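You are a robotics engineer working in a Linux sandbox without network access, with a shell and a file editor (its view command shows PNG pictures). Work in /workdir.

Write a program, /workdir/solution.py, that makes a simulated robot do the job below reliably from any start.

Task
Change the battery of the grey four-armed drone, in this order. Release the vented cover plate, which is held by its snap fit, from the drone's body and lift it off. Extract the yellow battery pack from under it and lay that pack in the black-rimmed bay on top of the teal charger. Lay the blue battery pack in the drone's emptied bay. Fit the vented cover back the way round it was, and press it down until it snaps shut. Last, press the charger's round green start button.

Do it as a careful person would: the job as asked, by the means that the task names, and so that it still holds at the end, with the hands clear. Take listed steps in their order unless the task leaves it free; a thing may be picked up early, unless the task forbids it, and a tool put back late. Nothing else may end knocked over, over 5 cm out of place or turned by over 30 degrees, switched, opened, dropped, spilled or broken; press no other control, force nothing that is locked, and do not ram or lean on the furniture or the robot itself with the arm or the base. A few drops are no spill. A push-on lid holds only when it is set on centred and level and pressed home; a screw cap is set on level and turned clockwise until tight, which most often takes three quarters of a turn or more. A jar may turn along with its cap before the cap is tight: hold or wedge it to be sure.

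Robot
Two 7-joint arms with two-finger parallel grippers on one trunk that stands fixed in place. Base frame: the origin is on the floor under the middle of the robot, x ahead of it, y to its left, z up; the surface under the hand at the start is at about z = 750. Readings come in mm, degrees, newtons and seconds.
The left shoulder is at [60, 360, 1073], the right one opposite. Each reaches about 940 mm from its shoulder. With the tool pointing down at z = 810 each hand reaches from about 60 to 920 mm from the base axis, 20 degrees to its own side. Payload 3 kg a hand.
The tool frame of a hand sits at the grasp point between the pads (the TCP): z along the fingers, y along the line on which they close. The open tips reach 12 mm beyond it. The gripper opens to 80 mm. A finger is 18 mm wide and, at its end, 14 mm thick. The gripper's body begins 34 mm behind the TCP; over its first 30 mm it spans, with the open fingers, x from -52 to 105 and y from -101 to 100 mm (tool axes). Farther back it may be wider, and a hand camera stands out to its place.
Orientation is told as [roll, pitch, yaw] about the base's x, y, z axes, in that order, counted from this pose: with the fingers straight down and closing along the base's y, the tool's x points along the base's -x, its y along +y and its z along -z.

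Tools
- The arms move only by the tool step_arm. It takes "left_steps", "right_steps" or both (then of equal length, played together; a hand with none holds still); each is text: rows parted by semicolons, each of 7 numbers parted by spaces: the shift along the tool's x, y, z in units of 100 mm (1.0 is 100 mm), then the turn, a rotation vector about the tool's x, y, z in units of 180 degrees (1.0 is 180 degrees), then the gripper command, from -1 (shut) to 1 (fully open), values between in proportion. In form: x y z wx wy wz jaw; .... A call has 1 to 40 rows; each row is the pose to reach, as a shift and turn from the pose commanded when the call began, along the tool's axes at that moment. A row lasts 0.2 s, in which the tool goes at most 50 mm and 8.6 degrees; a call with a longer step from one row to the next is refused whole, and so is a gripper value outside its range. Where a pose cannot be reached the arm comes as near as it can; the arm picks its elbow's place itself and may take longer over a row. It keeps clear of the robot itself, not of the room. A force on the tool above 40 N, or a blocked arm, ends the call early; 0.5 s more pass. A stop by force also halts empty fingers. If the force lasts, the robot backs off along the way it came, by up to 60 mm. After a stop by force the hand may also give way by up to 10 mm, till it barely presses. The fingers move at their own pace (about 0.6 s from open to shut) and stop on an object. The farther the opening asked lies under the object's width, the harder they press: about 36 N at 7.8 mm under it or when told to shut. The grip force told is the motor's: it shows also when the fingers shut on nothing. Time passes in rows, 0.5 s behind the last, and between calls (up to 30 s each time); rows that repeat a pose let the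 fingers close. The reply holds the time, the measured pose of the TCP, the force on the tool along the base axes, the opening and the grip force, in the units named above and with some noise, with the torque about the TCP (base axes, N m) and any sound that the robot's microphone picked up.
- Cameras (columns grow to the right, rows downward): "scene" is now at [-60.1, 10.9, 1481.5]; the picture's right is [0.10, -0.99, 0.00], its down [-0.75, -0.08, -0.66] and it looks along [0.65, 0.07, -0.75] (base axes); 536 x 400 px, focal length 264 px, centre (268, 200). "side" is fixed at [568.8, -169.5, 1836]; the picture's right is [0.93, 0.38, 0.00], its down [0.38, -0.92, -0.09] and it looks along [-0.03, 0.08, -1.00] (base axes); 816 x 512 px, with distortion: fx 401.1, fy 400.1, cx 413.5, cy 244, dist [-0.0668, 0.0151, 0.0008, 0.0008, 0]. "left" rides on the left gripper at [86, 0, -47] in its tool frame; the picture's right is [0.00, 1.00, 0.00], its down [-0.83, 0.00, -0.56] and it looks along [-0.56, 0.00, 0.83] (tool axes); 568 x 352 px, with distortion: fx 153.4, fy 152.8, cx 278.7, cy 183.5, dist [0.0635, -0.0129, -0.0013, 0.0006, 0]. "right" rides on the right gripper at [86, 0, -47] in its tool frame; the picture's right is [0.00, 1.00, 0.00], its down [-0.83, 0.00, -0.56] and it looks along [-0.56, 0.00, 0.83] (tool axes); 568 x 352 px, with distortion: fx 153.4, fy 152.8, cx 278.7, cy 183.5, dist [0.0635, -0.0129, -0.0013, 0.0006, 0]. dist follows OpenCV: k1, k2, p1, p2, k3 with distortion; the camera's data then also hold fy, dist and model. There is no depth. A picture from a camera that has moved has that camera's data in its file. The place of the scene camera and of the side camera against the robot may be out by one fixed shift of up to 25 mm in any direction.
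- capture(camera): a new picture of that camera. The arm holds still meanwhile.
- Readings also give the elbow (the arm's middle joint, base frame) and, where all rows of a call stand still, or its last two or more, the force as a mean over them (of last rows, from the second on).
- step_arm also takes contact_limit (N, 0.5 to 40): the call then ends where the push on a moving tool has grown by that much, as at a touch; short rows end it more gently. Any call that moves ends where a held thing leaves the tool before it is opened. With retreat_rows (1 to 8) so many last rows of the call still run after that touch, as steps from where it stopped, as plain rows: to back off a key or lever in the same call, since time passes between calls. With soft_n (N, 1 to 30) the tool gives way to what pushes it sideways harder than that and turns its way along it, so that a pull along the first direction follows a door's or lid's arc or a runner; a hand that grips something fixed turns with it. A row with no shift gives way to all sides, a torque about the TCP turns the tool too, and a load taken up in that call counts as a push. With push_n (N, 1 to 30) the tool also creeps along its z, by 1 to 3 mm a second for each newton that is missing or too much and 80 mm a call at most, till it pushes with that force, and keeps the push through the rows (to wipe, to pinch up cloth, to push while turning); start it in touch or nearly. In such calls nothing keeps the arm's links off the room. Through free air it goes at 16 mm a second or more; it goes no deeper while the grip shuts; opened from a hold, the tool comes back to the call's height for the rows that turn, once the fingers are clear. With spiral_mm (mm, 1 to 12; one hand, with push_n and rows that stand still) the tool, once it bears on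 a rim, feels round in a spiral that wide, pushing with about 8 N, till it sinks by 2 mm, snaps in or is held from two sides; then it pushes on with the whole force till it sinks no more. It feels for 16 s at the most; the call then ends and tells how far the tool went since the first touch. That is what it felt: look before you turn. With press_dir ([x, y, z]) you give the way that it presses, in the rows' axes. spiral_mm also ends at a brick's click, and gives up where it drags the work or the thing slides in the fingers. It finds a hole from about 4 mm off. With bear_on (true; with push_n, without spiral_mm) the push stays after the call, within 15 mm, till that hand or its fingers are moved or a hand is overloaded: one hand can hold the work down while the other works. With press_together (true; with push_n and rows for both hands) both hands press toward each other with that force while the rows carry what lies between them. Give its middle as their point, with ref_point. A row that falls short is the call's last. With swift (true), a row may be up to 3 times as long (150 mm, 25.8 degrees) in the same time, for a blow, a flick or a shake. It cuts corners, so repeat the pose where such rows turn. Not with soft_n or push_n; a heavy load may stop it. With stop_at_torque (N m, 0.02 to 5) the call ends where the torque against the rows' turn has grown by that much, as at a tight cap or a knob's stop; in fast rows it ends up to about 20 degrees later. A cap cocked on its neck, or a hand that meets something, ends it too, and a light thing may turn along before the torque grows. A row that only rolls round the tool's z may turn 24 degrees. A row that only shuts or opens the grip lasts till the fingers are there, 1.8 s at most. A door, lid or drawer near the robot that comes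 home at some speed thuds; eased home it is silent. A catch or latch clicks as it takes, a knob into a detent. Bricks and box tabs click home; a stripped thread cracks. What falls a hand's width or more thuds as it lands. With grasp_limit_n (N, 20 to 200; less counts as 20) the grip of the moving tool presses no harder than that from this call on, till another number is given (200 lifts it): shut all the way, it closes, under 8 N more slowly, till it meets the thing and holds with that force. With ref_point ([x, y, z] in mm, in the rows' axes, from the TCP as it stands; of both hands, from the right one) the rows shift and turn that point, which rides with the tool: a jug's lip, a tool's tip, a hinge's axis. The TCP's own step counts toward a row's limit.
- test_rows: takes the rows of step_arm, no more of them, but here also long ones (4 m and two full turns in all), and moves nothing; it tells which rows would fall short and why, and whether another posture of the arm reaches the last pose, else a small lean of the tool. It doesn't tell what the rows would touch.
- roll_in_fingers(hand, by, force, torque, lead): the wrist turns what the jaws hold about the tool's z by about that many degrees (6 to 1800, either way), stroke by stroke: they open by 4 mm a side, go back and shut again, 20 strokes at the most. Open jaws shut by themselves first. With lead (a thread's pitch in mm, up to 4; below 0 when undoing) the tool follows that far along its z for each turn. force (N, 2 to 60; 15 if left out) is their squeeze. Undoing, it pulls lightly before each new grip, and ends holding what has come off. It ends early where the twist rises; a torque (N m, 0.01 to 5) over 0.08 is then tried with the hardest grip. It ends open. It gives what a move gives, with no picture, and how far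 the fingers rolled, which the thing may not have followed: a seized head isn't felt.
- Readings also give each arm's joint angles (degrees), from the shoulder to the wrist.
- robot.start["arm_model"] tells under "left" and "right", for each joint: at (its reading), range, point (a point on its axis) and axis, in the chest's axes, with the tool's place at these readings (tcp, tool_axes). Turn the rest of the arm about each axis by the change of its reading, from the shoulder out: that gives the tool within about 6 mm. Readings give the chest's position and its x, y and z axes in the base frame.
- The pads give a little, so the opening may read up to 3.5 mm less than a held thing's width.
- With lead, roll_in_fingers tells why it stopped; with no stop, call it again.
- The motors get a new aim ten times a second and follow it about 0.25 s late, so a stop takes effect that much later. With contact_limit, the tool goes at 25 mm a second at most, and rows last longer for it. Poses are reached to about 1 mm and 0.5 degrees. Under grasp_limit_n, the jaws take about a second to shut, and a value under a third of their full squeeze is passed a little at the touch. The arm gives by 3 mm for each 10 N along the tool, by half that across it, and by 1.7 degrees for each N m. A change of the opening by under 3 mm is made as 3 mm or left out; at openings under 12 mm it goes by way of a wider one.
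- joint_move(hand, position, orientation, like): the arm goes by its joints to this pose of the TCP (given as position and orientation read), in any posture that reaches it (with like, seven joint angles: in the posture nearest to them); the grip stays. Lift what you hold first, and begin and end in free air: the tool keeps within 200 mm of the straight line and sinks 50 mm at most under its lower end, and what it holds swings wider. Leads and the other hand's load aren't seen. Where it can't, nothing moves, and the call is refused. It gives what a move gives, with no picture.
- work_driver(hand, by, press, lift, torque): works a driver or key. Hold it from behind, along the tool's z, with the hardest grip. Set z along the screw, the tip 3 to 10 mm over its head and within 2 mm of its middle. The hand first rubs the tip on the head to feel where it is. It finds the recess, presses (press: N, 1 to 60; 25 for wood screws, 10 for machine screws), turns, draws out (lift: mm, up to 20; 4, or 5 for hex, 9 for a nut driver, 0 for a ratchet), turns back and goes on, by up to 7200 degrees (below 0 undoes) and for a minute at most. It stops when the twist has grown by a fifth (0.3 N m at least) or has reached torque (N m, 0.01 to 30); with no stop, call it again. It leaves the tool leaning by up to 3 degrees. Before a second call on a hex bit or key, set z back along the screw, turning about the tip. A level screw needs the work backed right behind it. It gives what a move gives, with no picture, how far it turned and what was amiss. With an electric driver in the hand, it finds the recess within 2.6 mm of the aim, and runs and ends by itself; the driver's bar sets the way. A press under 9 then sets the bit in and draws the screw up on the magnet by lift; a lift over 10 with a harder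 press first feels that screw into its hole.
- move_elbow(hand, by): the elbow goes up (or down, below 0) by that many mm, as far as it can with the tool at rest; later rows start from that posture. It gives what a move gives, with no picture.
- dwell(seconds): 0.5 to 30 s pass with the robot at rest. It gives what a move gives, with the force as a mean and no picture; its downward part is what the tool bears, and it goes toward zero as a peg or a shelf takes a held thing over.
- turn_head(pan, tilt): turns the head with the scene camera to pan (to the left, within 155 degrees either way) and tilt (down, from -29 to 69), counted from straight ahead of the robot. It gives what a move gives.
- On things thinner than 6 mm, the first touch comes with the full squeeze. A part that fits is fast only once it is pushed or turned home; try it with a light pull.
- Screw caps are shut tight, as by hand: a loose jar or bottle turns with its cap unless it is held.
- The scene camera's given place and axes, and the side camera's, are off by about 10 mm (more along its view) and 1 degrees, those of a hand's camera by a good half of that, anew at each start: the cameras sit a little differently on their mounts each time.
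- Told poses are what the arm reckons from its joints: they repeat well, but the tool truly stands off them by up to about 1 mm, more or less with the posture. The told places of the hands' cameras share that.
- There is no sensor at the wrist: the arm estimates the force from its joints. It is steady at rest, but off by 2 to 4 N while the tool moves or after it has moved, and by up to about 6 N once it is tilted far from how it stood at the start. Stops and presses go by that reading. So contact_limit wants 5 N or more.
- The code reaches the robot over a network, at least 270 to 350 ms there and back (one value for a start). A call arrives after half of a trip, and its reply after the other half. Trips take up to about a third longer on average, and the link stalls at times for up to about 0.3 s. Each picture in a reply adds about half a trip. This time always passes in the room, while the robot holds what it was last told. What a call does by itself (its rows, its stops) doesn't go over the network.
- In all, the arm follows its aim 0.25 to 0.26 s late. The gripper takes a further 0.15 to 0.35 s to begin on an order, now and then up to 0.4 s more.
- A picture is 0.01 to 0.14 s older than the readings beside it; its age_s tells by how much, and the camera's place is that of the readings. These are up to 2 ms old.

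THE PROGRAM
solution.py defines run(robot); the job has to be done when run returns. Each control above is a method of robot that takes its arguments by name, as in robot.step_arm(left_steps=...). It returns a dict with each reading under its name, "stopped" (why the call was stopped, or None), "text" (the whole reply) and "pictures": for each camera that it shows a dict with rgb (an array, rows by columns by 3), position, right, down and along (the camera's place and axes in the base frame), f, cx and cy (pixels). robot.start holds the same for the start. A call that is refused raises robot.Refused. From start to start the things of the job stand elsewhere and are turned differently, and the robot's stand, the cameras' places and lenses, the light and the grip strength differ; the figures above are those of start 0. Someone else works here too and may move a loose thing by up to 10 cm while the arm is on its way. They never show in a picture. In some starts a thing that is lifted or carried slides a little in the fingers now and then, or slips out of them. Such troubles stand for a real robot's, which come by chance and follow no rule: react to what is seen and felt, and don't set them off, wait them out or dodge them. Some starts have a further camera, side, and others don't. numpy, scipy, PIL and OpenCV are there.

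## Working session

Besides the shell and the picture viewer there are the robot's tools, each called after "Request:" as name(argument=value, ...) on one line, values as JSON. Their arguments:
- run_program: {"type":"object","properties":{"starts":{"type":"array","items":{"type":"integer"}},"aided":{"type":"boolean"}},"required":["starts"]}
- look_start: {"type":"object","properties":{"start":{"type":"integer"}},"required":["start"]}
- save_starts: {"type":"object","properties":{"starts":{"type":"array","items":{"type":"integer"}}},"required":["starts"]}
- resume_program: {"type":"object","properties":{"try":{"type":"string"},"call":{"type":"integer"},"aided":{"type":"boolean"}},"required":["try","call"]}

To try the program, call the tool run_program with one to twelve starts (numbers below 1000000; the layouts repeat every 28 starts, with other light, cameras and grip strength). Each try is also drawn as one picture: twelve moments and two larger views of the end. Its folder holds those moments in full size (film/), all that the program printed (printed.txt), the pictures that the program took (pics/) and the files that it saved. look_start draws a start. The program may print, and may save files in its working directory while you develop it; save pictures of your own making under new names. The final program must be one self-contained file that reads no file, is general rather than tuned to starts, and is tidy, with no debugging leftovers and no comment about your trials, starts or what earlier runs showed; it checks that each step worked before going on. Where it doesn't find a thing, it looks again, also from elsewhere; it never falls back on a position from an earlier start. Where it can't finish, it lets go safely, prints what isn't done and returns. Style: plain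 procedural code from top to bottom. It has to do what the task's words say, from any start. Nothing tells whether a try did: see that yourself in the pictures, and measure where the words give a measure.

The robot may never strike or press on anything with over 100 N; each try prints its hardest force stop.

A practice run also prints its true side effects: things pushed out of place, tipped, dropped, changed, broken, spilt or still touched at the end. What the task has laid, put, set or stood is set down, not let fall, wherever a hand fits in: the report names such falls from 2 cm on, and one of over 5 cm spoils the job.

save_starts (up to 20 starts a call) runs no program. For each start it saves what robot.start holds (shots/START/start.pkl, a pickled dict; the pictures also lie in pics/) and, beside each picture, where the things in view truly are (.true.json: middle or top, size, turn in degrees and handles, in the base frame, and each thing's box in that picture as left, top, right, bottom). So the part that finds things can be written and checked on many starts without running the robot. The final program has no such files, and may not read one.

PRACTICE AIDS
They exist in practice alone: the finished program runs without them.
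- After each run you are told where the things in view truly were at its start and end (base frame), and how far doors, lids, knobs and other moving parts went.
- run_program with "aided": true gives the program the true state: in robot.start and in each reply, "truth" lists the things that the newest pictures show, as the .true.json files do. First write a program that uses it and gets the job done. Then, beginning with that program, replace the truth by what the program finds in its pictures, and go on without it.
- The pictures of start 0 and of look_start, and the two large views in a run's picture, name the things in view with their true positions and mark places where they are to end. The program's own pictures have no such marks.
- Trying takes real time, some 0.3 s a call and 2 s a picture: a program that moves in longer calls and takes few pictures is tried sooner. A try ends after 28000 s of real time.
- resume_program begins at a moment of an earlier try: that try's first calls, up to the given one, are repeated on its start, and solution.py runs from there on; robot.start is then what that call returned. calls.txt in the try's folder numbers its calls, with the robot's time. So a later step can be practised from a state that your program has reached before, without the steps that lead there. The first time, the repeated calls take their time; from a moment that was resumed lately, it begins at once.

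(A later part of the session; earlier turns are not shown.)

```bash
cd /workdir; ls; ls dev; cat dev/build.sh; wc -l dev/p*.py; cat dev/p3.py
```

```text
dev
pics
runs
shots
solution.py
start0
v
_res.py
a1.py
a2.py
ba.pkl
ba.py
build.sh
c.py
cal.pkl
cams.py
chk.py
cov.py
crop.py
dbg.py
dv.py
dw.py
e0L.npy
e0R.npy
e1.py
e2.py
e3.py
e4.py
e5.py
e6.py
e7.py
e8.py
e9.py
geo.py
k2.py
kin.py
lg.py
lib0.py
mk.py
mod.py
mont.py
mot.py
n.sh
p0.py
p1.py
p2.py
p3.py
ref0.npy
res.py
sol.py
t.py
t1.py
t2.py
t3.py
t4.py
t4p.py
t5.py
t6.py
t7.py
t8.py
t9.py
tab.py
u1.py
u2.py
u3.py
u4.py
vis.py
vw.py
x1.py
x2.py
x3.py
x4.py
x5.py
#!/bin/sh
cd /workdir/dev; cat p0.py p1.py p2.py p3.py > sol.py; cat sol.py $@ > ../solution.py; python3 -c "import sol" && wc -l sol.py
   81 dev/p0.py
  248 dev/p1.py
  205 dev/p2.py
  520 dev/p3.py
 1054 total
# ---------------------------------------------------------------- finding things

FLAT = [5, 5, 1, 0.2, 0.2, 3]
FREE = [8, 8, 8, 12, 12, 8]
ANY_YAW = range(0, 360, 6)
REST = {"left": pose([420, 430, TABLE + 250]), "right": pose([440, -260, TABLE + 190], 0, 18)}
LOOKOUTS = {
    "left": [pose([430, y, TABLE + 190], -40, 18) for y in (380, 150)],
    "right": [pose([x, y, TABLE + 190], *angles) for x, y, *angles in ((440, -260, 0, 18), (470, -500, 10, -5), (440, 20, 40, 18))],
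}


def spot(name, view):
    """A rough pose of the thing from a picture of the whole table, or None."""
    if name == "charger":
        score, T = teal_spot(view, pose([650, -100, TABLE + 30]), (350, 550))
        return T @ pose([0, 0, 0], -90) @ pose([-25, 31, 0]) if score > 0.1 else None
    if name in LABELS:
        matches = search(LABELS[name], view, pose([400, -100, TABLE + 20]), (250, 430), range(0, 360, 10), cell=2)
        return next((T for score, T in matches if score > 0.5 and has_hue(name, view, T)), None)
    shape, z = (BRIM, TABLE + 25) if name == "cover" else (DRONE, TABLE + 54)
    score, T = search(shape, view, pose([420, 100, z]), (200, 380), range(0, 360, 5), cell=3 if name == "cover" else 4)[0]
    return T if score > 0.4 else None


def guesses(name, hand):
    """Where to look for a thing: where it was last seen, then wherever the head or the hand sights it."""
    if name in state["known"]:
        yield state["known"][name]
    T = spot(name, look("scene"))
    if T is not None:
        yield T
    for lookout in LOOKOUTS[hand]:
        if not reached(hand, lookout):
            continue
        for camera in (hand, "scene"):
            T = spot(name, look(camera))
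            if T is not None:
                yield T


def recognise_flat(fine, coarse, least, view, guess):
    agree, T = find(fine, view, guess, FLAT, 12, (-3, 0, 3))
    if agree < least:
        rough = search(coarse, view, guess, 130, ANY_YAW, cell=2)[0][1]
        agree, T = find(fine, view, rough, FLAT, 10, (-4, -2, 0, 2, 4))
    return agree / least, T


def in_drone(pack):
    return np.hypot(*seen_from(state["known"]["drone"], pack)[:2, 3]) < 20


def recognise_pack(name, view, guess):
    """The label tells its distance poorly, so a level pack is put at the nearest height at which it can rest.

    Only the label's stripe tells which end is +; where glare hides it, the view doesn't count as sure."""
    label, agree, T = LABELS[name], 0, guess
    for start, *scope in ((guess, 10, (-6, 0, 6, 174, 180, 186)), (levelled(guess), 120, range(0, 360, 8)),
                          (levelled(guess), 120, range(0, 360, 8), np.geomspace(0.7, 1.5, 8))):
        if agree < 0.75:
            share, found = find(label, view, start, FREE, *scope)
            if share > agree and has_hue(name, view, found):
                agree, T = share, found
    if measure(label[np.isclose(label[:, 1], STRIPE)], view, T, 1)[2].mean() < 0.7:
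        agree, T = min(agree, 0.62), T @ pose([0, 0, 0], 180 * (seen_from(guess, T)[0, 0] < 0))
    z = min(state["table"] + np.array([23 if in_drone(T) else 20, 50]), key=lambda z: abs(T[2, 3] - z))
    if abs(T[2, 3] - z) < 15 and tilt_of(T) < 10:
        eye = camera_pose(view)[:3, 3]
        place = eye + (T[:3, 3] - eye) * (z - eye[2]) / (T[2, 3] - eye[2])
        T = fit(label, view, pose(place, yaw_of(T)), [5, 5, 0.05, 0.05, 0.05, 3])[1]
    return agree / 0.68, T


def recognise_cover(view, guess):
    agree, T = find(VENTS, view, guess, FREE, 12, (-3, 0, 3), np.geomspace(0.88, 1.06, 7))
    if agree < 0.75:
        agree, T = find(VENTS, view, guess, FREE, 70, range(-24, 25, 3), np.geomspace(0.92, 1.06, 5))
    for roll, pitch in ((0, 0), (0, -18), (0, 18), (-18, 0), (18, 0)):
        if agree < 0.75:
            leaning = shifted(levelled(guess), [0, 0, 0, roll, pitch, 0])
            for _, rough in search(np.vstack([BRIM, VENTS[::4]]), view, leaning, 110, range(0, 360, 8), np.geomspace(0.7, 1.3, 6), 2)[:1]:
                found = find(VENTS, view, rough, FREE, 14, (-6, -3, 0, 3, 6), np.geomspace(0.9, 1.1, 7))
                agree, T = max((agree, T), found, key=lambda f: f[0])
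    return agree / 0.7 * (5 < T[2, 3] - state["table"] < 85 and tilt_of(T) < 45), T


def recognise(name, view, guess):
    """The thing's pose in a close view, and how sure that is: from 1 on it can be trusted."""
    if name in LABELS:
        return recognise_pack(name, view, guess)
    if name == "cover":
        return recognise_cover(view, guess)
    if name == "charger":
        return recognise_flat(PANEL, CASE, 0.45, view, guess)
    return recognise_flat(TUB, DRONE, 0.5, view, guess)


def locate(name, hand, vantage):
    """Looks at a thing from vantage(its pose) till it is seen well from there; returns its pose and that view."""
    for guess in guesses(name, hand):
        doubts = 0
        for _ in range(6):
            aside = pose([(0, 0, 0), (20, -45, 10), (-20, 45, 0)][doubts])
            if not reached(hand, leaned(hand, drawn_in(hand, vantage(guess) @ aside))):
                break
            view = look(hand)
            sure, T = recognise(name, view, guess)
            if sure >= 1 and near(T, guess, 25, 12):
                state["known"][name] = T
                return T, view
            doubts += int(sure < 1)
            if sure < 0.5 or doubts > 2:
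                break
            guess = T if sure > 0.75 else guess
    raise Setback(f"the {name} is nowhere to be seen")


# ---------------------------------------------------------------- the drone and its cover

BRIM_GRIP = pose([28, -2, -5.4], 1.5)
TOP_GRIP = pose([28, -2, 6], 1.5)
CUP_GRIP = pose([64.5, 130.5, -28], 245, -20)
LANE = [(0, 0, 12), (-35, 0, 12), (-70, -4, 12), (-105, -9, 12), (-140, -15, 11), (-222, -32, 8)]
STUDIES = {
    "right": [(0, 0, 160), (0, 30, 130), (85, 0, 95), (170, 0, 95)],
    "left": [(0, 0, 160), (0, 30, 130), (-175, 0, 95), (-100, 0, 90)],
}


def aimed_at(T, yaw, pitch, distance):
    """The hand's pose whose camera looks at T's origin from that distance."""
    hand = pose([0, 0, 0], yaw, pitch)
    sight = np.array([-86, 0, 47]) + distance * np.array([np.sin(np.radians(22)), 0, -np.cos(np.radians(22))])
    return pose(T[:3, 3] - hand[:3, :3] @ sight, yaw, pitch)


def study_drone(hand, guess):
    """Looks at the closed drone from several sides, which also tells how the camera sits on the hand."""
    views, poses, mount, T = [], [], np.zeros(6), guess
    for angles in STUDIES[hand]:
        travel(hand, aimed_at(T, *angles))
        view = {**look(hand), "mount": mount}
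        if not views:
            T = search(DRONE, view, T, 130, range(0, 360, 4), (0.9, 1, 1.1), 3)[0][1]
        agree, seen = find(VENTS, view, T, [5, 5, 5, 2, 2, 3], 14, (-4, -2, 0, 2, 4), np.geomspace(0.88, 1.12, 9))
        if agree < 0.7:
            return None
        views.append(view)
        poses.append(fit(CLOSED, view, seen, [1] * 6)[1])
        mount, T, miss = calibrate(CLOSED, views, poses, TABLE + 54)
        if miss > 0.4:
            return None
    state["mount"][hand] = mount
    return levelled(T)


def beside(drone):
    """Where the right hand waits while the left one works over the drone."""
    return pose(drone[:3, 3] + [70, -320, 70], 100)


def find_drone():
    travel("left", REST["left"])
    for guess in guesses("drone", "right"):
        drone = study_drone("right", guess)
        if drone is not None:
            break
    else:
        raise Setback("the drone is nowhere to be seen")
    state["known"]["drone"], state["table"] = drone, drone[2, 3] - 54
    travel("right", beside(drone))
    cover = study_drone("left", drone)
    if cover is None or not near(cover, drone, 4, 2):
        raise Setback("the two hands don't see the drone in the same place")
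    state["known"]["cover"], state["link"] = cover, seen_from(drone, cover)


def seat_of_cover():
    """The drone's pose as the left hand reckons it."""
    return state["known"]["drone"] @ state["link"]


def over_cover(cover):
    """A loose cover may be off its last known place, so it is looked at from farther back."""
    back = pose([0 if state["latched"] else -35, 0, 0])
    return at_height(levelled(cover @ BRIM_GRIP) @ back, max(cover[2, 3] + 32, CLEAR))


def pinch_cover(grip, squeeze=200):
    """Shuts the fingers on the cover and tells the width they hold."""
    settle("left", grip @ pose([0, 0, 14]))
    move("left", grip, step=4, contact_limit=7)
    state["width"] = jaws("left", 0, grasp_limit_n=squeeze)
    if not 53 < state["width"] < 76:
        raise Setback("the fingers missed the cover")
    return state["width"]


def pull_cover(grip):
    """Eases the pinched cover upward, and tells whether it has popped and come clear of the body."""
    for _ in range(8):
        if state["latched"] and opening("left") > 67.8:
            play("left", [[0, 0, -0.014, 0, 0, 0]] * 2)
    if state["latched"] or opening("left") < 67.5:
        return False
    move("left", raised(grip, 11), step=3)
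    caught = move("left", hand_pose("left") @ pose([0, 5, 0]), step=1.5, contact_limit=7)
    return not caught and not state["latched"] and opening("left") > 66


def release_cover(cover):
    """The right hand holds the drone by one of its arms while the left one pulls the cover off.

    Too deep a grip pinches the body as well; too shallow a one slides up the dome, and the fingers close in."""
    cup, grip = state["known"]["drone"] @ CUP_GRIP, cover @ BRIM_GRIP
    jaws("right", 56)
    travel("right", cup @ pose([0, 0, 60]))
    try:
        for _ in range(6):
            if pinch_cover(grip) > 68.3:
                if state["jaw"]["right"] > 0:
                    move("right", cup, step=10, contact_limit=10)
                    if not 25 < jaws("right", 0) < 40:
                        raise Setback("the fingers missed the drone's arm")
                if pull_cover(grip):
                    state["load"]["left"] = ("cover", np.linalg.inv(BRIM_GRIP))
                    return
                move("left", raised(grip, 2), step=2, contact_limit=7)
            grip = raised(grip, 0.7 if opening("left") > 68.8 else -0.9)
            jaws("left", 80)
        raise Setback("the cover didn't come loose")
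    finally:
        if "left" not in state["load"]:
            jaws("left", 80)
        jaws("right", 56)
        move("right", hand_pose("right") @ pose([0, 0, 70]), beside(state["known"]["drone"]))


def grip_cover(cover):
    """Takes up the loose cover lightly by its top, since the fingers can't get below a brim that rests on something."""
    pinch_cover(cover @ TOP_GRIP, 20)
    state["load"]["left"] = ("cover", seen_from(hand_pose("left"), cover))
    if turned_over("left"):
        shift_outward("left", at_height(seat_of_cover() @ pose([-185, 0, 0]), state["table"] + 17) @ TOP_GRIP)
        raise Setback("the cover lay too near the shoulder")


def hold_cover():
    jaws("left", 80)
    cover, _ = locate("cover", "left", over_cover)
    if state["latched"]:
        cover = levelled(cover)
        state["known"]["drone"] = cover @ np.linalg.inv(state["link"])
    if near(cover, seat_of_cover(), 8, 8):
        release_cover(cover)
    else:
        grip_cover(cover)


def carry_cover(places):
    """Carries the cover low through places counted from its seat; higher, once it has slid in the fingers."""
    for place in places:
        slid = opening("left") < state["width"] - 2
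        goal = raised(seat_of_cover() @ pose(place) @ np.linalg.inv(state["load"]["left"][1]), 22 * slid)
        rise("left", goal[2, 3])
        move("left", goal, step=15)


def take_cover_off():
    """Lifts the cover over the pack, and ends with it held low over the table behind the drone."""
    if "left" not in state["load"]:
        hold_cover()
    here = seen_from(seat_of_cover() @ BRIM_GRIP, hand_pose("left"))[0, 3]
    carry_cover([(x, y, z + 12 * (x > -120)) for x, y, z in LANE[:-1] if x < here - 10] + LANE[-1:])


def cover_in_hand():
    """The cover's pose in the hand, as seen now or else as last known; it may have pivoted between the pads."""
    view, hand, held = look("left"), hand_pose("left"), state["load"]["left"][1]
    for roll, pitch in sorted(product((0, 12, -12), (0, 7, -7, 14, -14, -22)), key=np.linalg.norm):
        guess = shifted(hand, [0, 0, 0, roll, pitch, 0]) @ held
        agree, cover = find(VENTS, view, guess, FREE, 12, (-3, 0, 3), np.geomspace(0.88, 1.06, 7))
        if agree > 0.7:
            state["load"]["left"] = ("cover", seen_from(hand, cover))
            break
    return state["load"]["left"][1]


def set_cover_on():
    carry_cover(LANE[-2::-1])
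    for _ in range(3):
        grip = seat_of_cover() @ np.linalg.inv(cover_in_hand())
        if near(hand_pose("left"), raised(grip, 12), 1.5, 1):
            break
        settle("left", raised(grip, 12))
    move("left", raised(grip, -2), step=2, contact_limit=6)
    jaws("left", 80)
    state["known"]["cover"] = seat_of_cover()


def fit_cover():
    if not state["latched"]:
        take_cover_off()
        drone, _ = locate("drone", "right", lambda T: T @ pose([-25, 0, 41], 180))
        travel("right", beside(drone))
        set_cover_on()
    cover, _ = locate("cover", "left", over_cover)
    if not state["latched"] and not near(cover, seat_of_cover(), 4, 4):
        raise Setback("the cover doesn't lie square on the drone")
    jaws("left", 0)
    for force in (12, 22):
        settle("left", levelled(cover) @ pose([0, 0, 20]))
        move("left", levelled(cover) @ pose([0, 0, 2]), step=2, contact_limit=force)
        rise("left")
        if state["latched"]:
            return travel("left", REST["left"])
    raise Setback("the cover didn't snap shut")


# ---------------------------------------------------------------- the packs and the button

# Each pack's new place, the heights there of its seated label and of the bay's rim, and how far the fingers may open.
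HOMES = {"yellow pack": ("charger", 20, 8, 44), "blue pack": ("drone", -31, -24, 33)}


def pack_grip(pack):
    """With the camera over the pack's + end, unless the wrist can't turn that far."""
    grip = levelled(pack) @ pose([0, 0, 1.2], 180)
    return grip if abs(wrist_twist("right", grip)) < 135 else grip @ pose([0, 0, 0], 180)


def over_pack(pack):
    return at_height(pack_grip(pack), max(pack[2, 3] + 40, CLEAR))


def pick_pack(name, pack):
    grip = leaned("right", pack_grip(pack))
    move("right", raised(grip, 28), step=15)
    sure, seen = recognise(name, look("right"), pack)
    if sure < 0.75 or not near(seen, pack, 6, 5):
        state["known"][name] = seen if sure >= 0.75 else pack
        raise Setback(f"the {name} isn't where it was a moment ago")
    grip = levelled(seen) @ seen_from(levelled(pack), grip)
    settle("right", raised(grip, 22))
    move("right", grip, step=6, contact_limit=7)
    if not 22 < jaws("right", 0) < 29:
        jaws("right", 40)
        raise Setback(f"the fingers missed the {name}")
    state["load"]["right"] = (name, seen_from(hand_pose("right"), seen))


def fetch_pack(name):
    """Takes the pack up from wherever it lies, unless that is its place already; tells whether the hand has it."""
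    for _ in range(4):
        if "right" in state["load"]:
            rise("right")
            return True
        jaws("right", 46)
        pack, _ = locate(name, "right", over_pack)
        place, seat, *_ = HOMES[name]
        if near(pack, state["known"][place] @ pose([0, 0, seat]), 7, 7):
            return False
        pick_pack(name, pack)
        if turned_over("right"):
            grip, bearing = hand_pose("right"), bearing_of("right", pack)
            outside = pose([340, 0, state["table"] + 21], yaw_of(grip) - bearing)
            shift_outward("right", pose([*SHOULDER["right"], 0], np.clip(bearing, 10, 45)) @ outside)
    raise Setback(f"the arm finds no good posture for the {name}")


def pack_in_hand(view):
    """The pack's pose in the hand. Its distance from the camera is too unsure to tell a small lengthwise slide."""
    name, grasped = state["load"]["right"]
    hand = hand_pose("right")
    agree, pack = find(LABELS[name], view, hand @ grasped, [5, 1, 5, 1, 10, 1], 14, (0,), np.geomspace(0.72, 1.08, 9))
    if agree < 0.5:
        return grasped
    held = seen_from(hand, pack)
    ray = held[:3, 3] - seen_from(hand, camera_pose(view))[:3, 3]
    if abs(grasped[0, 3] - held[0, 3]) < 4.5:
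        held[:3, 3] += ray * (grasped[0, 3] - held[0, 3]) / ray[0]
    return held


def gate():
    """The free lane in front of the charger."""
    return at_height(state["known"]["charger"] @ pose([-40, -400, 0], 180), CLEAR)


def over_bay(place, T, reversed_pack):
    if place == "charger":
        return T @ (pose([10, -30, 75]) if reversed_pack else pose([-40, -30, 75], 180))
    return T @ (pose([25, 0, 41]) if reversed_pack else pose([-25, 0, 41], 180))


def lay_pack(name):
    """Lays the held pack into its bay, + to +."""
    place, seat, rim, spread = HOMES[name]
    reversed_pack = state["load"]["right"][1][0, 0] > 0
    bay, view = locate(place, "right", lambda T: over_bay(place, T, reversed_pack))
    entry = bay @ pose([0, 0, rim + 20])
    move("right", raised(entry @ np.linalg.inv(pack_in_hand(view)), 18), step=15)
    view = look("right")
    sure, seen = recognise(place, view, bay)
    if sure >= 1 and not near(seen, bay, 4, 2):
        raise Setback(f"the {place} isn't where it was a moment ago")
    held = pack_in_hand(view)
    for x, y in ((0, 0), (2.5, 0), (-2.5, 0), (0, 2), (0, -2), (5, 0), (-5, 0), (7.5, 0), (-7.5, 0)):
        grip = entry @ pose([x, y, 0]) @ np.linalg.inv(held)
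        settle("right", raised(grip, 7))
        move("right", raised(grip, seat - rim - 24), step=3, contact_limit=6)
        if hand_pose("right")[2, 3] < grip[2, 3] - 4.5:
            break
        move("right", raised(hand_pose("right"), 7), step=10)
    else:
        raise Setback(f"the {name} doesn't go into the bay")
    jaws("right", spread)
    state["known"][name] = bay @ pose([0, 0, seat])
    rise("right")
    bay, view = locate(place, "right", lambda T: over_bay(place, T, reversed_pack))
    sure, pack = recognise(name, view, bay @ pose([0, 0, seat]))
    if sure < 0.7 or not near(pack, bay @ pose([0, 0, seat]), 7, 7):
        raise Setback(f"the {name} doesn't lie in the bay")


def find_charger():
    travel("left", REST["left"])
    state["known"]["charger"] = next(guesses("charger", "right"), None)
    if state["known"]["charger"] is None:
        del state["known"]["charger"]
        raise Setback("the charger is nowhere to be seen")


def yellow_to_charger():
    state["known"].setdefault("yellow pack", state["known"]["drone"] @ pose([0, 0, -4]))
    if fetch_pack("yellow pack"):
        if hand_pose("right")[0, 3] < gate()[0, 3] + 100:
            travel("right", gate())
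        lay_pack("yellow pack")
    travel("right", raised(gate(), 20))


def blue_to_drone():
    if fetch_pack("blue pack"):
        drone = state["known"]["drone"]
        if not near(hand_pose("right"), drone, 130, 360):
            travel("right", at_height(pose(drone[:3, 3] + [0, -170, 0], 120), CLEAR))
        lay_pack("blue pack")


def press_start():
    jaws("right", 0)
    lane = state["known"]["charger"] @ pose([-20, -340, 120], 2)
    if hand_pose("right")[0, 3] < lane[0, 3] + 100:
        travel("right", lane)
    charger, _ = locate("charger", "right", lambda T: T @ pose([16, -66, 80], 2))
    button = levelled(charger) @ pose(BUTTON, 2)
    move("right", raised(button, 30), step=20)
    settle("right", raised(button, 16))
    state["clicked"], idle = False, state["reading"]["right_force"][2]
    for _ in range(11):
        play("right", [[0, 0, 0.005, 0, 0, 0], [0, 0, 0.01, 0, 0, 0]])
        if state["clicked"] or state["reading"]["right_force"][2] > idle + 15:
            break
    move("right", raised(button, 30), charger @ pose([16, -66, 80], 2), step=20)
    if not state["clicked"]:
        raise Setback("the button didn't click")


def draw_back():
    travel("right", state["known"]["charger"] @ pose([-20, -340, 120], 2))


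def let_go():
    """Sets down what the hands hold, if possible where it was taken up, and draws them back."""
    for hand in ("right", "left"):
        try:
            if hand in state["load"]:
                name, grasped = state["load"][hand]
                with suppress(Setback):
                    travel(hand, at_height(levelled(state["known"][name] @ np.linalg.inv(grasped)), CLEAR))
                move(hand, at_height(hand_pose(hand), state["table"] + 10), step=5, contact_limit=7)
            jaws(hand, min(80, opening(hand) + 12))
            rise(hand, CLEAR + 30)
        except (Setback, state["robot"].Refused) as why:
            print(f"The {hand} hand stays where it is: {why}.")


STEPS = [
    ("find the charger", find_charger),
    ("find the drone", find_drone),
    ("release the cover and lift it off", take_cover_off),
    ("lay the yellow pack in the charger", yellow_to_charger),
    ("lay the blue pack in the drone", blue_to_drone),
    ("snap the cover back on", fit_cover),
    ("press the start button", press_start),
    ("draw the hand back", draw_back),
]


def work(steps):
    for number, (words, step) in enumerate(steps):
        for _ in range(8):
            try:
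                step()
                break
            except (Setback, state["robot"].Refused) as why:
                print(f"Trying to {words}: {why}.")
        else:
            let_go()
            print("Not done: " + "; ".join(words for words, _ in steps[number:]) + ".")
            return
    print("The battery is changed and the charger started.")


def run(robot):
    state.update(robot=robot, reading=robot.start, jaw={"left": 80, "right": 80}, load={}, known={}, table=TABLE, latched=True,
                 mount={camera: np.zeros(6) for camera in ("left", "right", "scene")})
    work(STEPS)
```

```bash
cd /workdir; cat dev/p0.py dev/p2.py; cat dev/dbg.py; cat dev/chk.py
```

```text
"""Changes the drone's battery: cover off, yellow pack into the charger, blue pack in, cover on, start button.

Poses are 4 x 4 matrices in mm. A hand's pose is the identity with its fingers straight down; its camera then
sits on its -x side. Things are found by matching the edges of their shapes in the pictures.
"""
import re
from contextlib import suppress
from itertools import product

import cv2
import numpy as np
from scipy.interpolate import CubicSpline
from scipy.optimize import least_squares
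from scipy.spatial.transform import Rotation

TABLE = 750.0
CLEAR = TABLE + 82
UP = np.array([0.0, 0.0, 1.0])
DOWN = np.diag([-1.0, 1.0, -1.0])
SHOULDER = {"left": np.array([60.0, 360.0]), "right": np.array([60.0, -360.0])}
state = {}


class Setback(Exception):
    """Something didn't work out; the step may be tried again."""


# ---------------------------------------------------------------- geometry

def turn(degrees):
    return Rotation.from_rotvec(degrees, degrees=True).as_matrix()


def pose(position, yaw=0.0, pitch=0.0):
    T = np.eye(4)
    T[:3, :3] = turn([0, 0, yaw]) @ turn([0, pitch, 0])
    T[:3, 3] = position
    return T


def shifted(T, x):
    """T after a shift x[:3] and a turn x[3:6] (degrees) in its own axes."""
    step = np.eye(4)
    step[:3, :3], step[:3, 3] = turn(x[3:6]), x[:3]
    return T @ step


def raised(T, mm):
    return pose(UP * mm) @ T


def at_height(T, z):
    return raised(T, z - T[2, 3])


def seen_from(A, B):
    return np.linalg.inv(A) @ B


def yaw_of(T):
    return np.degrees(np.arctan2(T[1, 0] - T[0, 1], T[0, 0] + T[1, 1]))


def tilt_of(T):
    return np.degrees(np.arccos(min(T[2, 2], 1.0)))


def levelled(T):
    return pose(T[:3, 3], yaw_of(T))


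def near(A, B, mm, degrees):
    change = seen_from(A, B)
    return np.linalg.norm(change[:3, 3]) < mm and np.degrees(Rotation.from_matrix(change[:3, :3]).magnitude()) < degrees


# ---------------------------------------------------------------- shapes
# The drone and its cover share a frame: the origin on the cover's top over the middle of the bay, x toward the
# narrow end. The charger's origin is the middle of its bay's floor, a pack's the middle of its label; x points to +.

GREY, TEAL, GOLD, GREEN = (1, 1, 1), (0.2, 1, 1), (1, 0.6, -0.1), (0.2, 1, -0.4)
def look(camera):
    view = view_of(state["robot"].capture(camera=camera)["pictures"][camera])
    return {**view, "mount": state["mount"][camera]}


# ---------------------------------------------------------------- arms

def hand_pose(hand):
    T = pose(state["reading"][hand + "_position"])
    T[:3, :3] = Rotation.from_euler("xyz", state["reading"][hand + "_orientation"], degrees=True).as_matrix()
    return T


def bearing_of(hand, T):
    dx, dy = T[:2, 3] - SHOULDER[hand]
    return np.degrees(np.arctan2(dy, dx))


def wrist_twist(hand, T):
    """How far the wrist is turned from the middle of its range at this pose."""
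    return (yaw_of(T) - bearing_of(hand, T) - (55 if hand == "right" else -55) + 180) % 360 - 180


def wrist_yaw(hand, T):
    return wrist_twist(hand, T) + bearing_of(hand, T) + (55 if hand == "right" else -55)


def rows_through(hand, goals, step):
    here = last = hand_pose(hand)
    to_tool = DOWN @ here[:3, :3].T
    rows = []
    for goal in goals:
        ends = []
        for T in (last, goal):
            yaw = wrist_yaw(hand, T)
            ends.append(np.r_[T[:3, 3], yaw, Rotation.from_matrix(turn([0, 0, -yaw]) @ T[:3, :3]).as_rotvec(degrees=True)])
        change = ends[1] - ends[0]
        count = int(max(np.linalg.norm(change[:3]) / step, np.linalg.norm(change[3:]) / 7.5)) + 1
        for x in np.linspace(ends[0], ends[1], count + 1)[1:]:
            spin = Rotation.from_matrix(to_tool @ turn([0, 0, x[3]]) @ turn(x[4:]) @ DOWN).as_rotvec()
            rows.append([*to_tool @ (x[:3] - here[:3, 3]) / 100, *spin / np.pi])
        last = goal
    return rows


def steps_of(hand, rows):
    jaw = state["jaw"][hand] / 40 - 1
    return {hand + "_steps": "; ".join(" ".join("%.5f" % value for value in [*row, jaw]) for row in rows[:40])}


def take_reply(hand, reply):
    """Keeps the readings and what the sounds tell, and notices a load that has left a hand."""
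    state["reading"] = reply
    for sound in re.findall("pop|snap|click", str(reply.get("heard"))):
        if sound == "click":
            state["clicked"] = True
        else:
            state["latched"] = sound == "snap"
    for side, (name, grasped) in list(state["load"].items()):
        if reply[side + "_opening"] < 12:
            del state["load"][side]
            state["known"][name] = at_height(levelled(hand_pose(side) @ grasped), state["table"] + 20)
            if side == hand:
                raise Setback(f"the {name} slipped out of the fingers")


def play(hand, rows, **options):
    take_reply(hand, state["robot"].step_arm(**steps_of(hand, rows), **options))
    return state["reading"]["stopped"]


def opening(hand):
    return state["reading"][hand + "_opening"]


def jaws(hand, width, **options):
    if width > 0:
        state["load"].pop(hand, None)
    state["jaw"][hand] = width
    play(hand, [[0] * 6] * 4, **options)
    return opening(hand)


def move(hand, *goals, step=40, **options):
    """Moves through the goals. With a contact_limit it tells whether a touch ended the move."""
    for goal in goals:
        for _ in range(4):
            rows = rows_through(hand, [goal], step)
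            stopped = play(hand, rows, **options)
            if stopped and "left the tool" in stopped:
                play(hand, [[0] * 6] * 4)
            elif stopped and "contact_limit" in options:
                return True
            elif stopped:
                raise Setback(f"the {hand} arm was stopped: {stopped}")
            elif len(rows) <= 40:
                break
        if not near(hand_pose(hand), goal, 8, 4):
            raise Setback(f"the {hand} arm can't reach that far")
    return False


def settle(hand, goal):
    """Moves to the goal and takes up what is left of the way."""
    move(hand, goal, step=20)
    if not near(hand_pose(hand), goal, 0.5, 0.3):
        move(hand, goal)


def rise(hand, z=CLEAR):
    if hand_pose(hand)[2, 3] < z - 3:
        move(hand, at_height(hand_pose(hand), z), step=15)


def outward(hand, T):
    """The level direction from the shoulder to T, and the distance."""
    out = np.r_[T[:2, 3] - SHOULDER[hand], 0]
    return out / np.linalg.norm(out), np.linalg.norm(out)


def drawn_in(hand, goal):
    """The goal, brought nearer to the shoulder if it would stretch the arm."""
    out, reach = outward(hand, goal)
    return pose(out * min(0, 775 - reach)) @ goal


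def leaned(hand, goal):
    """The goal, leaned outward if it is so near the shoulder that the arm would meet the trunk."""
    out, reach = outward(hand, goal)
    lean = np.clip((300 - reach) / 9, 0, 15)
    T = raised(goal, lean / 6)
    T[:3, :3] = turn(np.cross(UP, out) * lean) @ goal[:3, :3]
    return T


def cramped(hand, goal):
    """Whether the goal is so near the shoulder that it takes the posture with the wrist turned over."""
    return outward(hand, goal)[1] < 310


def in_reach(hand, goal):
    return "every row is in reach" in state["robot"].test_rows(**steps_of(hand, rows_through(hand, [goal], 45)))["text"]


def turned_over(hand):
    joints = state["reading"][hand + "_joint angles"]
    return abs(joints[4]) > 110 and joints[5] < -8


def posture_suits(hand, goal):
    joints = state["reading"][hand + "_joint angles"]
    return turned_over(hand) == cramped(hand, goal) and abs(joints[2]) < 158 and -205 < joints[6] < 115


def swing(hand, goal):
    """Goes by the joints, in the posture that suits the goal if that can be had; tells whether it got there."""
    bearing = bearing_of(hand, goal)
    roll = (bearing - wrist_yaw(hand, goal)) * (1 if hand == "right" else -1)
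    wrist = (-155, -20, (roll + 380) % 360 - 225) if cramped(hand, goal) else (0, 25, roll)
    like = [float(angle) for angle in (bearing, 12, 0, 152, *wrist[:2], np.clip(wrist[2], -200, 110))]
    angles = Rotation.from_matrix(goal[:3, :3]).as_euler("xyz", degrees=True)
    for options in ({"like": like}, {}):
        with suppress(state["robot"].Refused):
            take_reply(hand, state["robot"].joint_move(hand=hand, position=goal[:3, 3].tolist(), orientation=angles.tolist(), **options))
            return near(hand_pose(hand), goal, 8, 4)
    return False


def travel(hand, goal):
    """Goes to the goal over the top of the things on the table."""
    rise(hand)
    over = at_height(goal, max(goal[2, 3], CLEAR))
    straight = in_reach(hand, over)
    if not (straight and posture_suits(hand, goal)):
        if in_reach(hand, at_height(hand_pose(hand), CLEAR + 25)):
            rise(hand, CLEAR + 25)
        if not swing(hand, at_height(goal, max(goal[2, 3], CLEAR + 25))) and not straight:
            raise Setback(f"the {hand} arm finds no way there")
    if not near(hand_pose(hand), over, 3, 2):
        move(hand, over, step=30 if hand in state["load"] else 45)
    if goal[2, 3] < CLEAR - 3:
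        move(hand, goal, step=15)


def reached(hand, goal):
    """Travels to the goal and tells whether the arm got there; only a lost load counts as a setback."""
    laden = hand in state["load"]
    try:
        travel(hand, goal)
    except Setback:
        if laden and hand not in state["load"]:
            raise
        return False
    return True



def shift_outward(hand, goal):
    """The wrist can only turn back with an empty hand, so the load is set down where the usual posture reaches it."""
    start, (name, grasped) = hand_pose(hand), state["load"][hand]
    move(hand, raised(start, 18), raised(goal, 20), step=20)
    move(hand, raised(goal, -1), step=3, contact_limit=6)
    state["known"][name] = levelled(hand_pose(hand) @ grasped)
    jaws(hand, min(80, opening(hand) + 21))
    move(hand, raised(goal, 22), at_height(start, CLEAR), step=20)


# ==== DEBUG
import pickle, time
np.set_printoptions(precision=1, suppress=True, linewidth=220)
NOTES=[]; LOG=[]; TRUTH={}; SNAP={}; COUNT=[0]
def _six(T): return np.r_[T[:3,3],Rotation.from_matrix(T[:3,:3]).as_euler('xyz',degrees=True)]
def _fmt(x):
    if isinstance(x,np.ndarray) and x.shape==(4,4): return str(_six(x))
    if isinstance(x,tuple): return ' '.join(_fmt(y) for y in x)
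    if isinstance(x,float): return '%.2f'%x
    if isinstance(x,dict) or callable(x) or (isinstance(x,np.ndarray) and x.ndim>1): return ''
    return str(x)
def _wrap(name):
    f=globals()[name]
    def g(*a,**k):
        t=time.time(); r=f(*a,**k); NOTES.append('    %s(%s) -> %s  %.1fs'%(name,_fmt(tuple(x for x in a if isinstance(x,str))),_fmt(r),time.time()-t)); return r
    globals()[name]=g
for _n in ('spot','recognise','study_drone','cover_in_hand','pack_in_hand'): _wrap(_n)
class _Robot:
    def __init__(s,r): s.r=r; s.Refused=r.Refused; s.start=r.start
    def __getattr__(s,n):
        f=getattr(s.r,n)
        def g(**k):
            COUNT[0]+=1
            try: r=f(**k)
            except s.r.Refused as e: NOTES.append('%d REFUSED %s %s'%(COUNT[0],n,str(e)[:200])); raise
            TRUTH.update({x['name']:x for x in r.get('truth',[])})
            if n=='capture':
                c=k['camera']; LOG.append(dict(tag=str(COUNT[0]),name=c,cam=r['pictures'][c],truth=dict(TRUTH),mount=state['mount'][c],reading={a:b for a,b in state['reading'].items() if a not in('pictures','truth')}))
                NOTES.append('%d capture %s #%d '%(COUNT[0],c,len(LOG)-1)+' '.join('%s%s %s t%s'%(x['name'][:7],x.get('centre',x.get('top')),x.get('yaw'),x.get('tilt')) for x in r.get('truth',[]) if 'pack' in x['name'] or 'cover' in x['name'] or 'drone battery' in x['name']).replace('.0',''))
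            elif n=='test_rows':
                if 'every row' not in r['text']: NOTES.append('%d test %s'%(COUNT[0],r['text'][:160]))
            else:
                h=k.get('hand') or ('left' if 'left_steps' in k else 'right')
                NOTES.append('%d %.0fs %s %s %s %s F%s o%.1f j%s %s %s'%(COUNT[0],r['t'],n[:5],h,r[h+'_position'],r[h+'_orientation'],r[h+'_force'],r[h+'_opening'],[int(j) for j in r[h+'_joint angles']],r.get('heard') or '',(r['stopped'] or '')[:70]+(' SHORT' if 'out of reach' in r['text'] else '')))
            return r
        return g
def _step(words,f):
    def g():
        SNAP[COUNT[0]]=pickle.dumps({k:v for k,v in state.items() if k not in('robot','reading')}); NOTES.append('== %s @%d'%(words,COUNT[0]))
        try: f()
        except Setback as e: NOTES.append('!! %s'%e); raise
    return words,g
STEPS=[_step(*s) for s in STEPS]
_run=run
def run(robot):
    try: _run(_Robot(robot))
    finally:
        open('notes.txt','w').write('\n'.join(NOTES)); pickle.dump(LOG,open('log.pkl','wb')); pickle.dump(SNAP,open('snap.pkl','wb'))
import sys,glob,re,os
for d in sorted(glob.glob('/workdir/runs/%s_*'%sys.argv[1]),key=lambda d:int(d.split('start')[-1])):
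    L=open(d+'/notes.txt').read().split('\n')
    v=[m for l in L for m in re.findall(r'vented ?(\[.*?\] \S+ t\S+)',l)]
    snd=[s for l in L if re.match(r'\d+ \d+s',l) for s in re.findall(r"pop|snap|click|thud|crack",l)]
    F=max(max(map(abs,eval(m))) for l in L for m in re.findall(r' F(\[.*?\])',l))
    print(os.path.basename(d),'cover',v[-1],snd,'Fmax',F,'setbacks',sum(l.startswith('!!') for l in L),'short',sum('SHORT' in l for l in L),'refused',sum('REFUSED' in l for l in L),'joint',sum(' joint ' in l and 'test' not in l for l in L))
```

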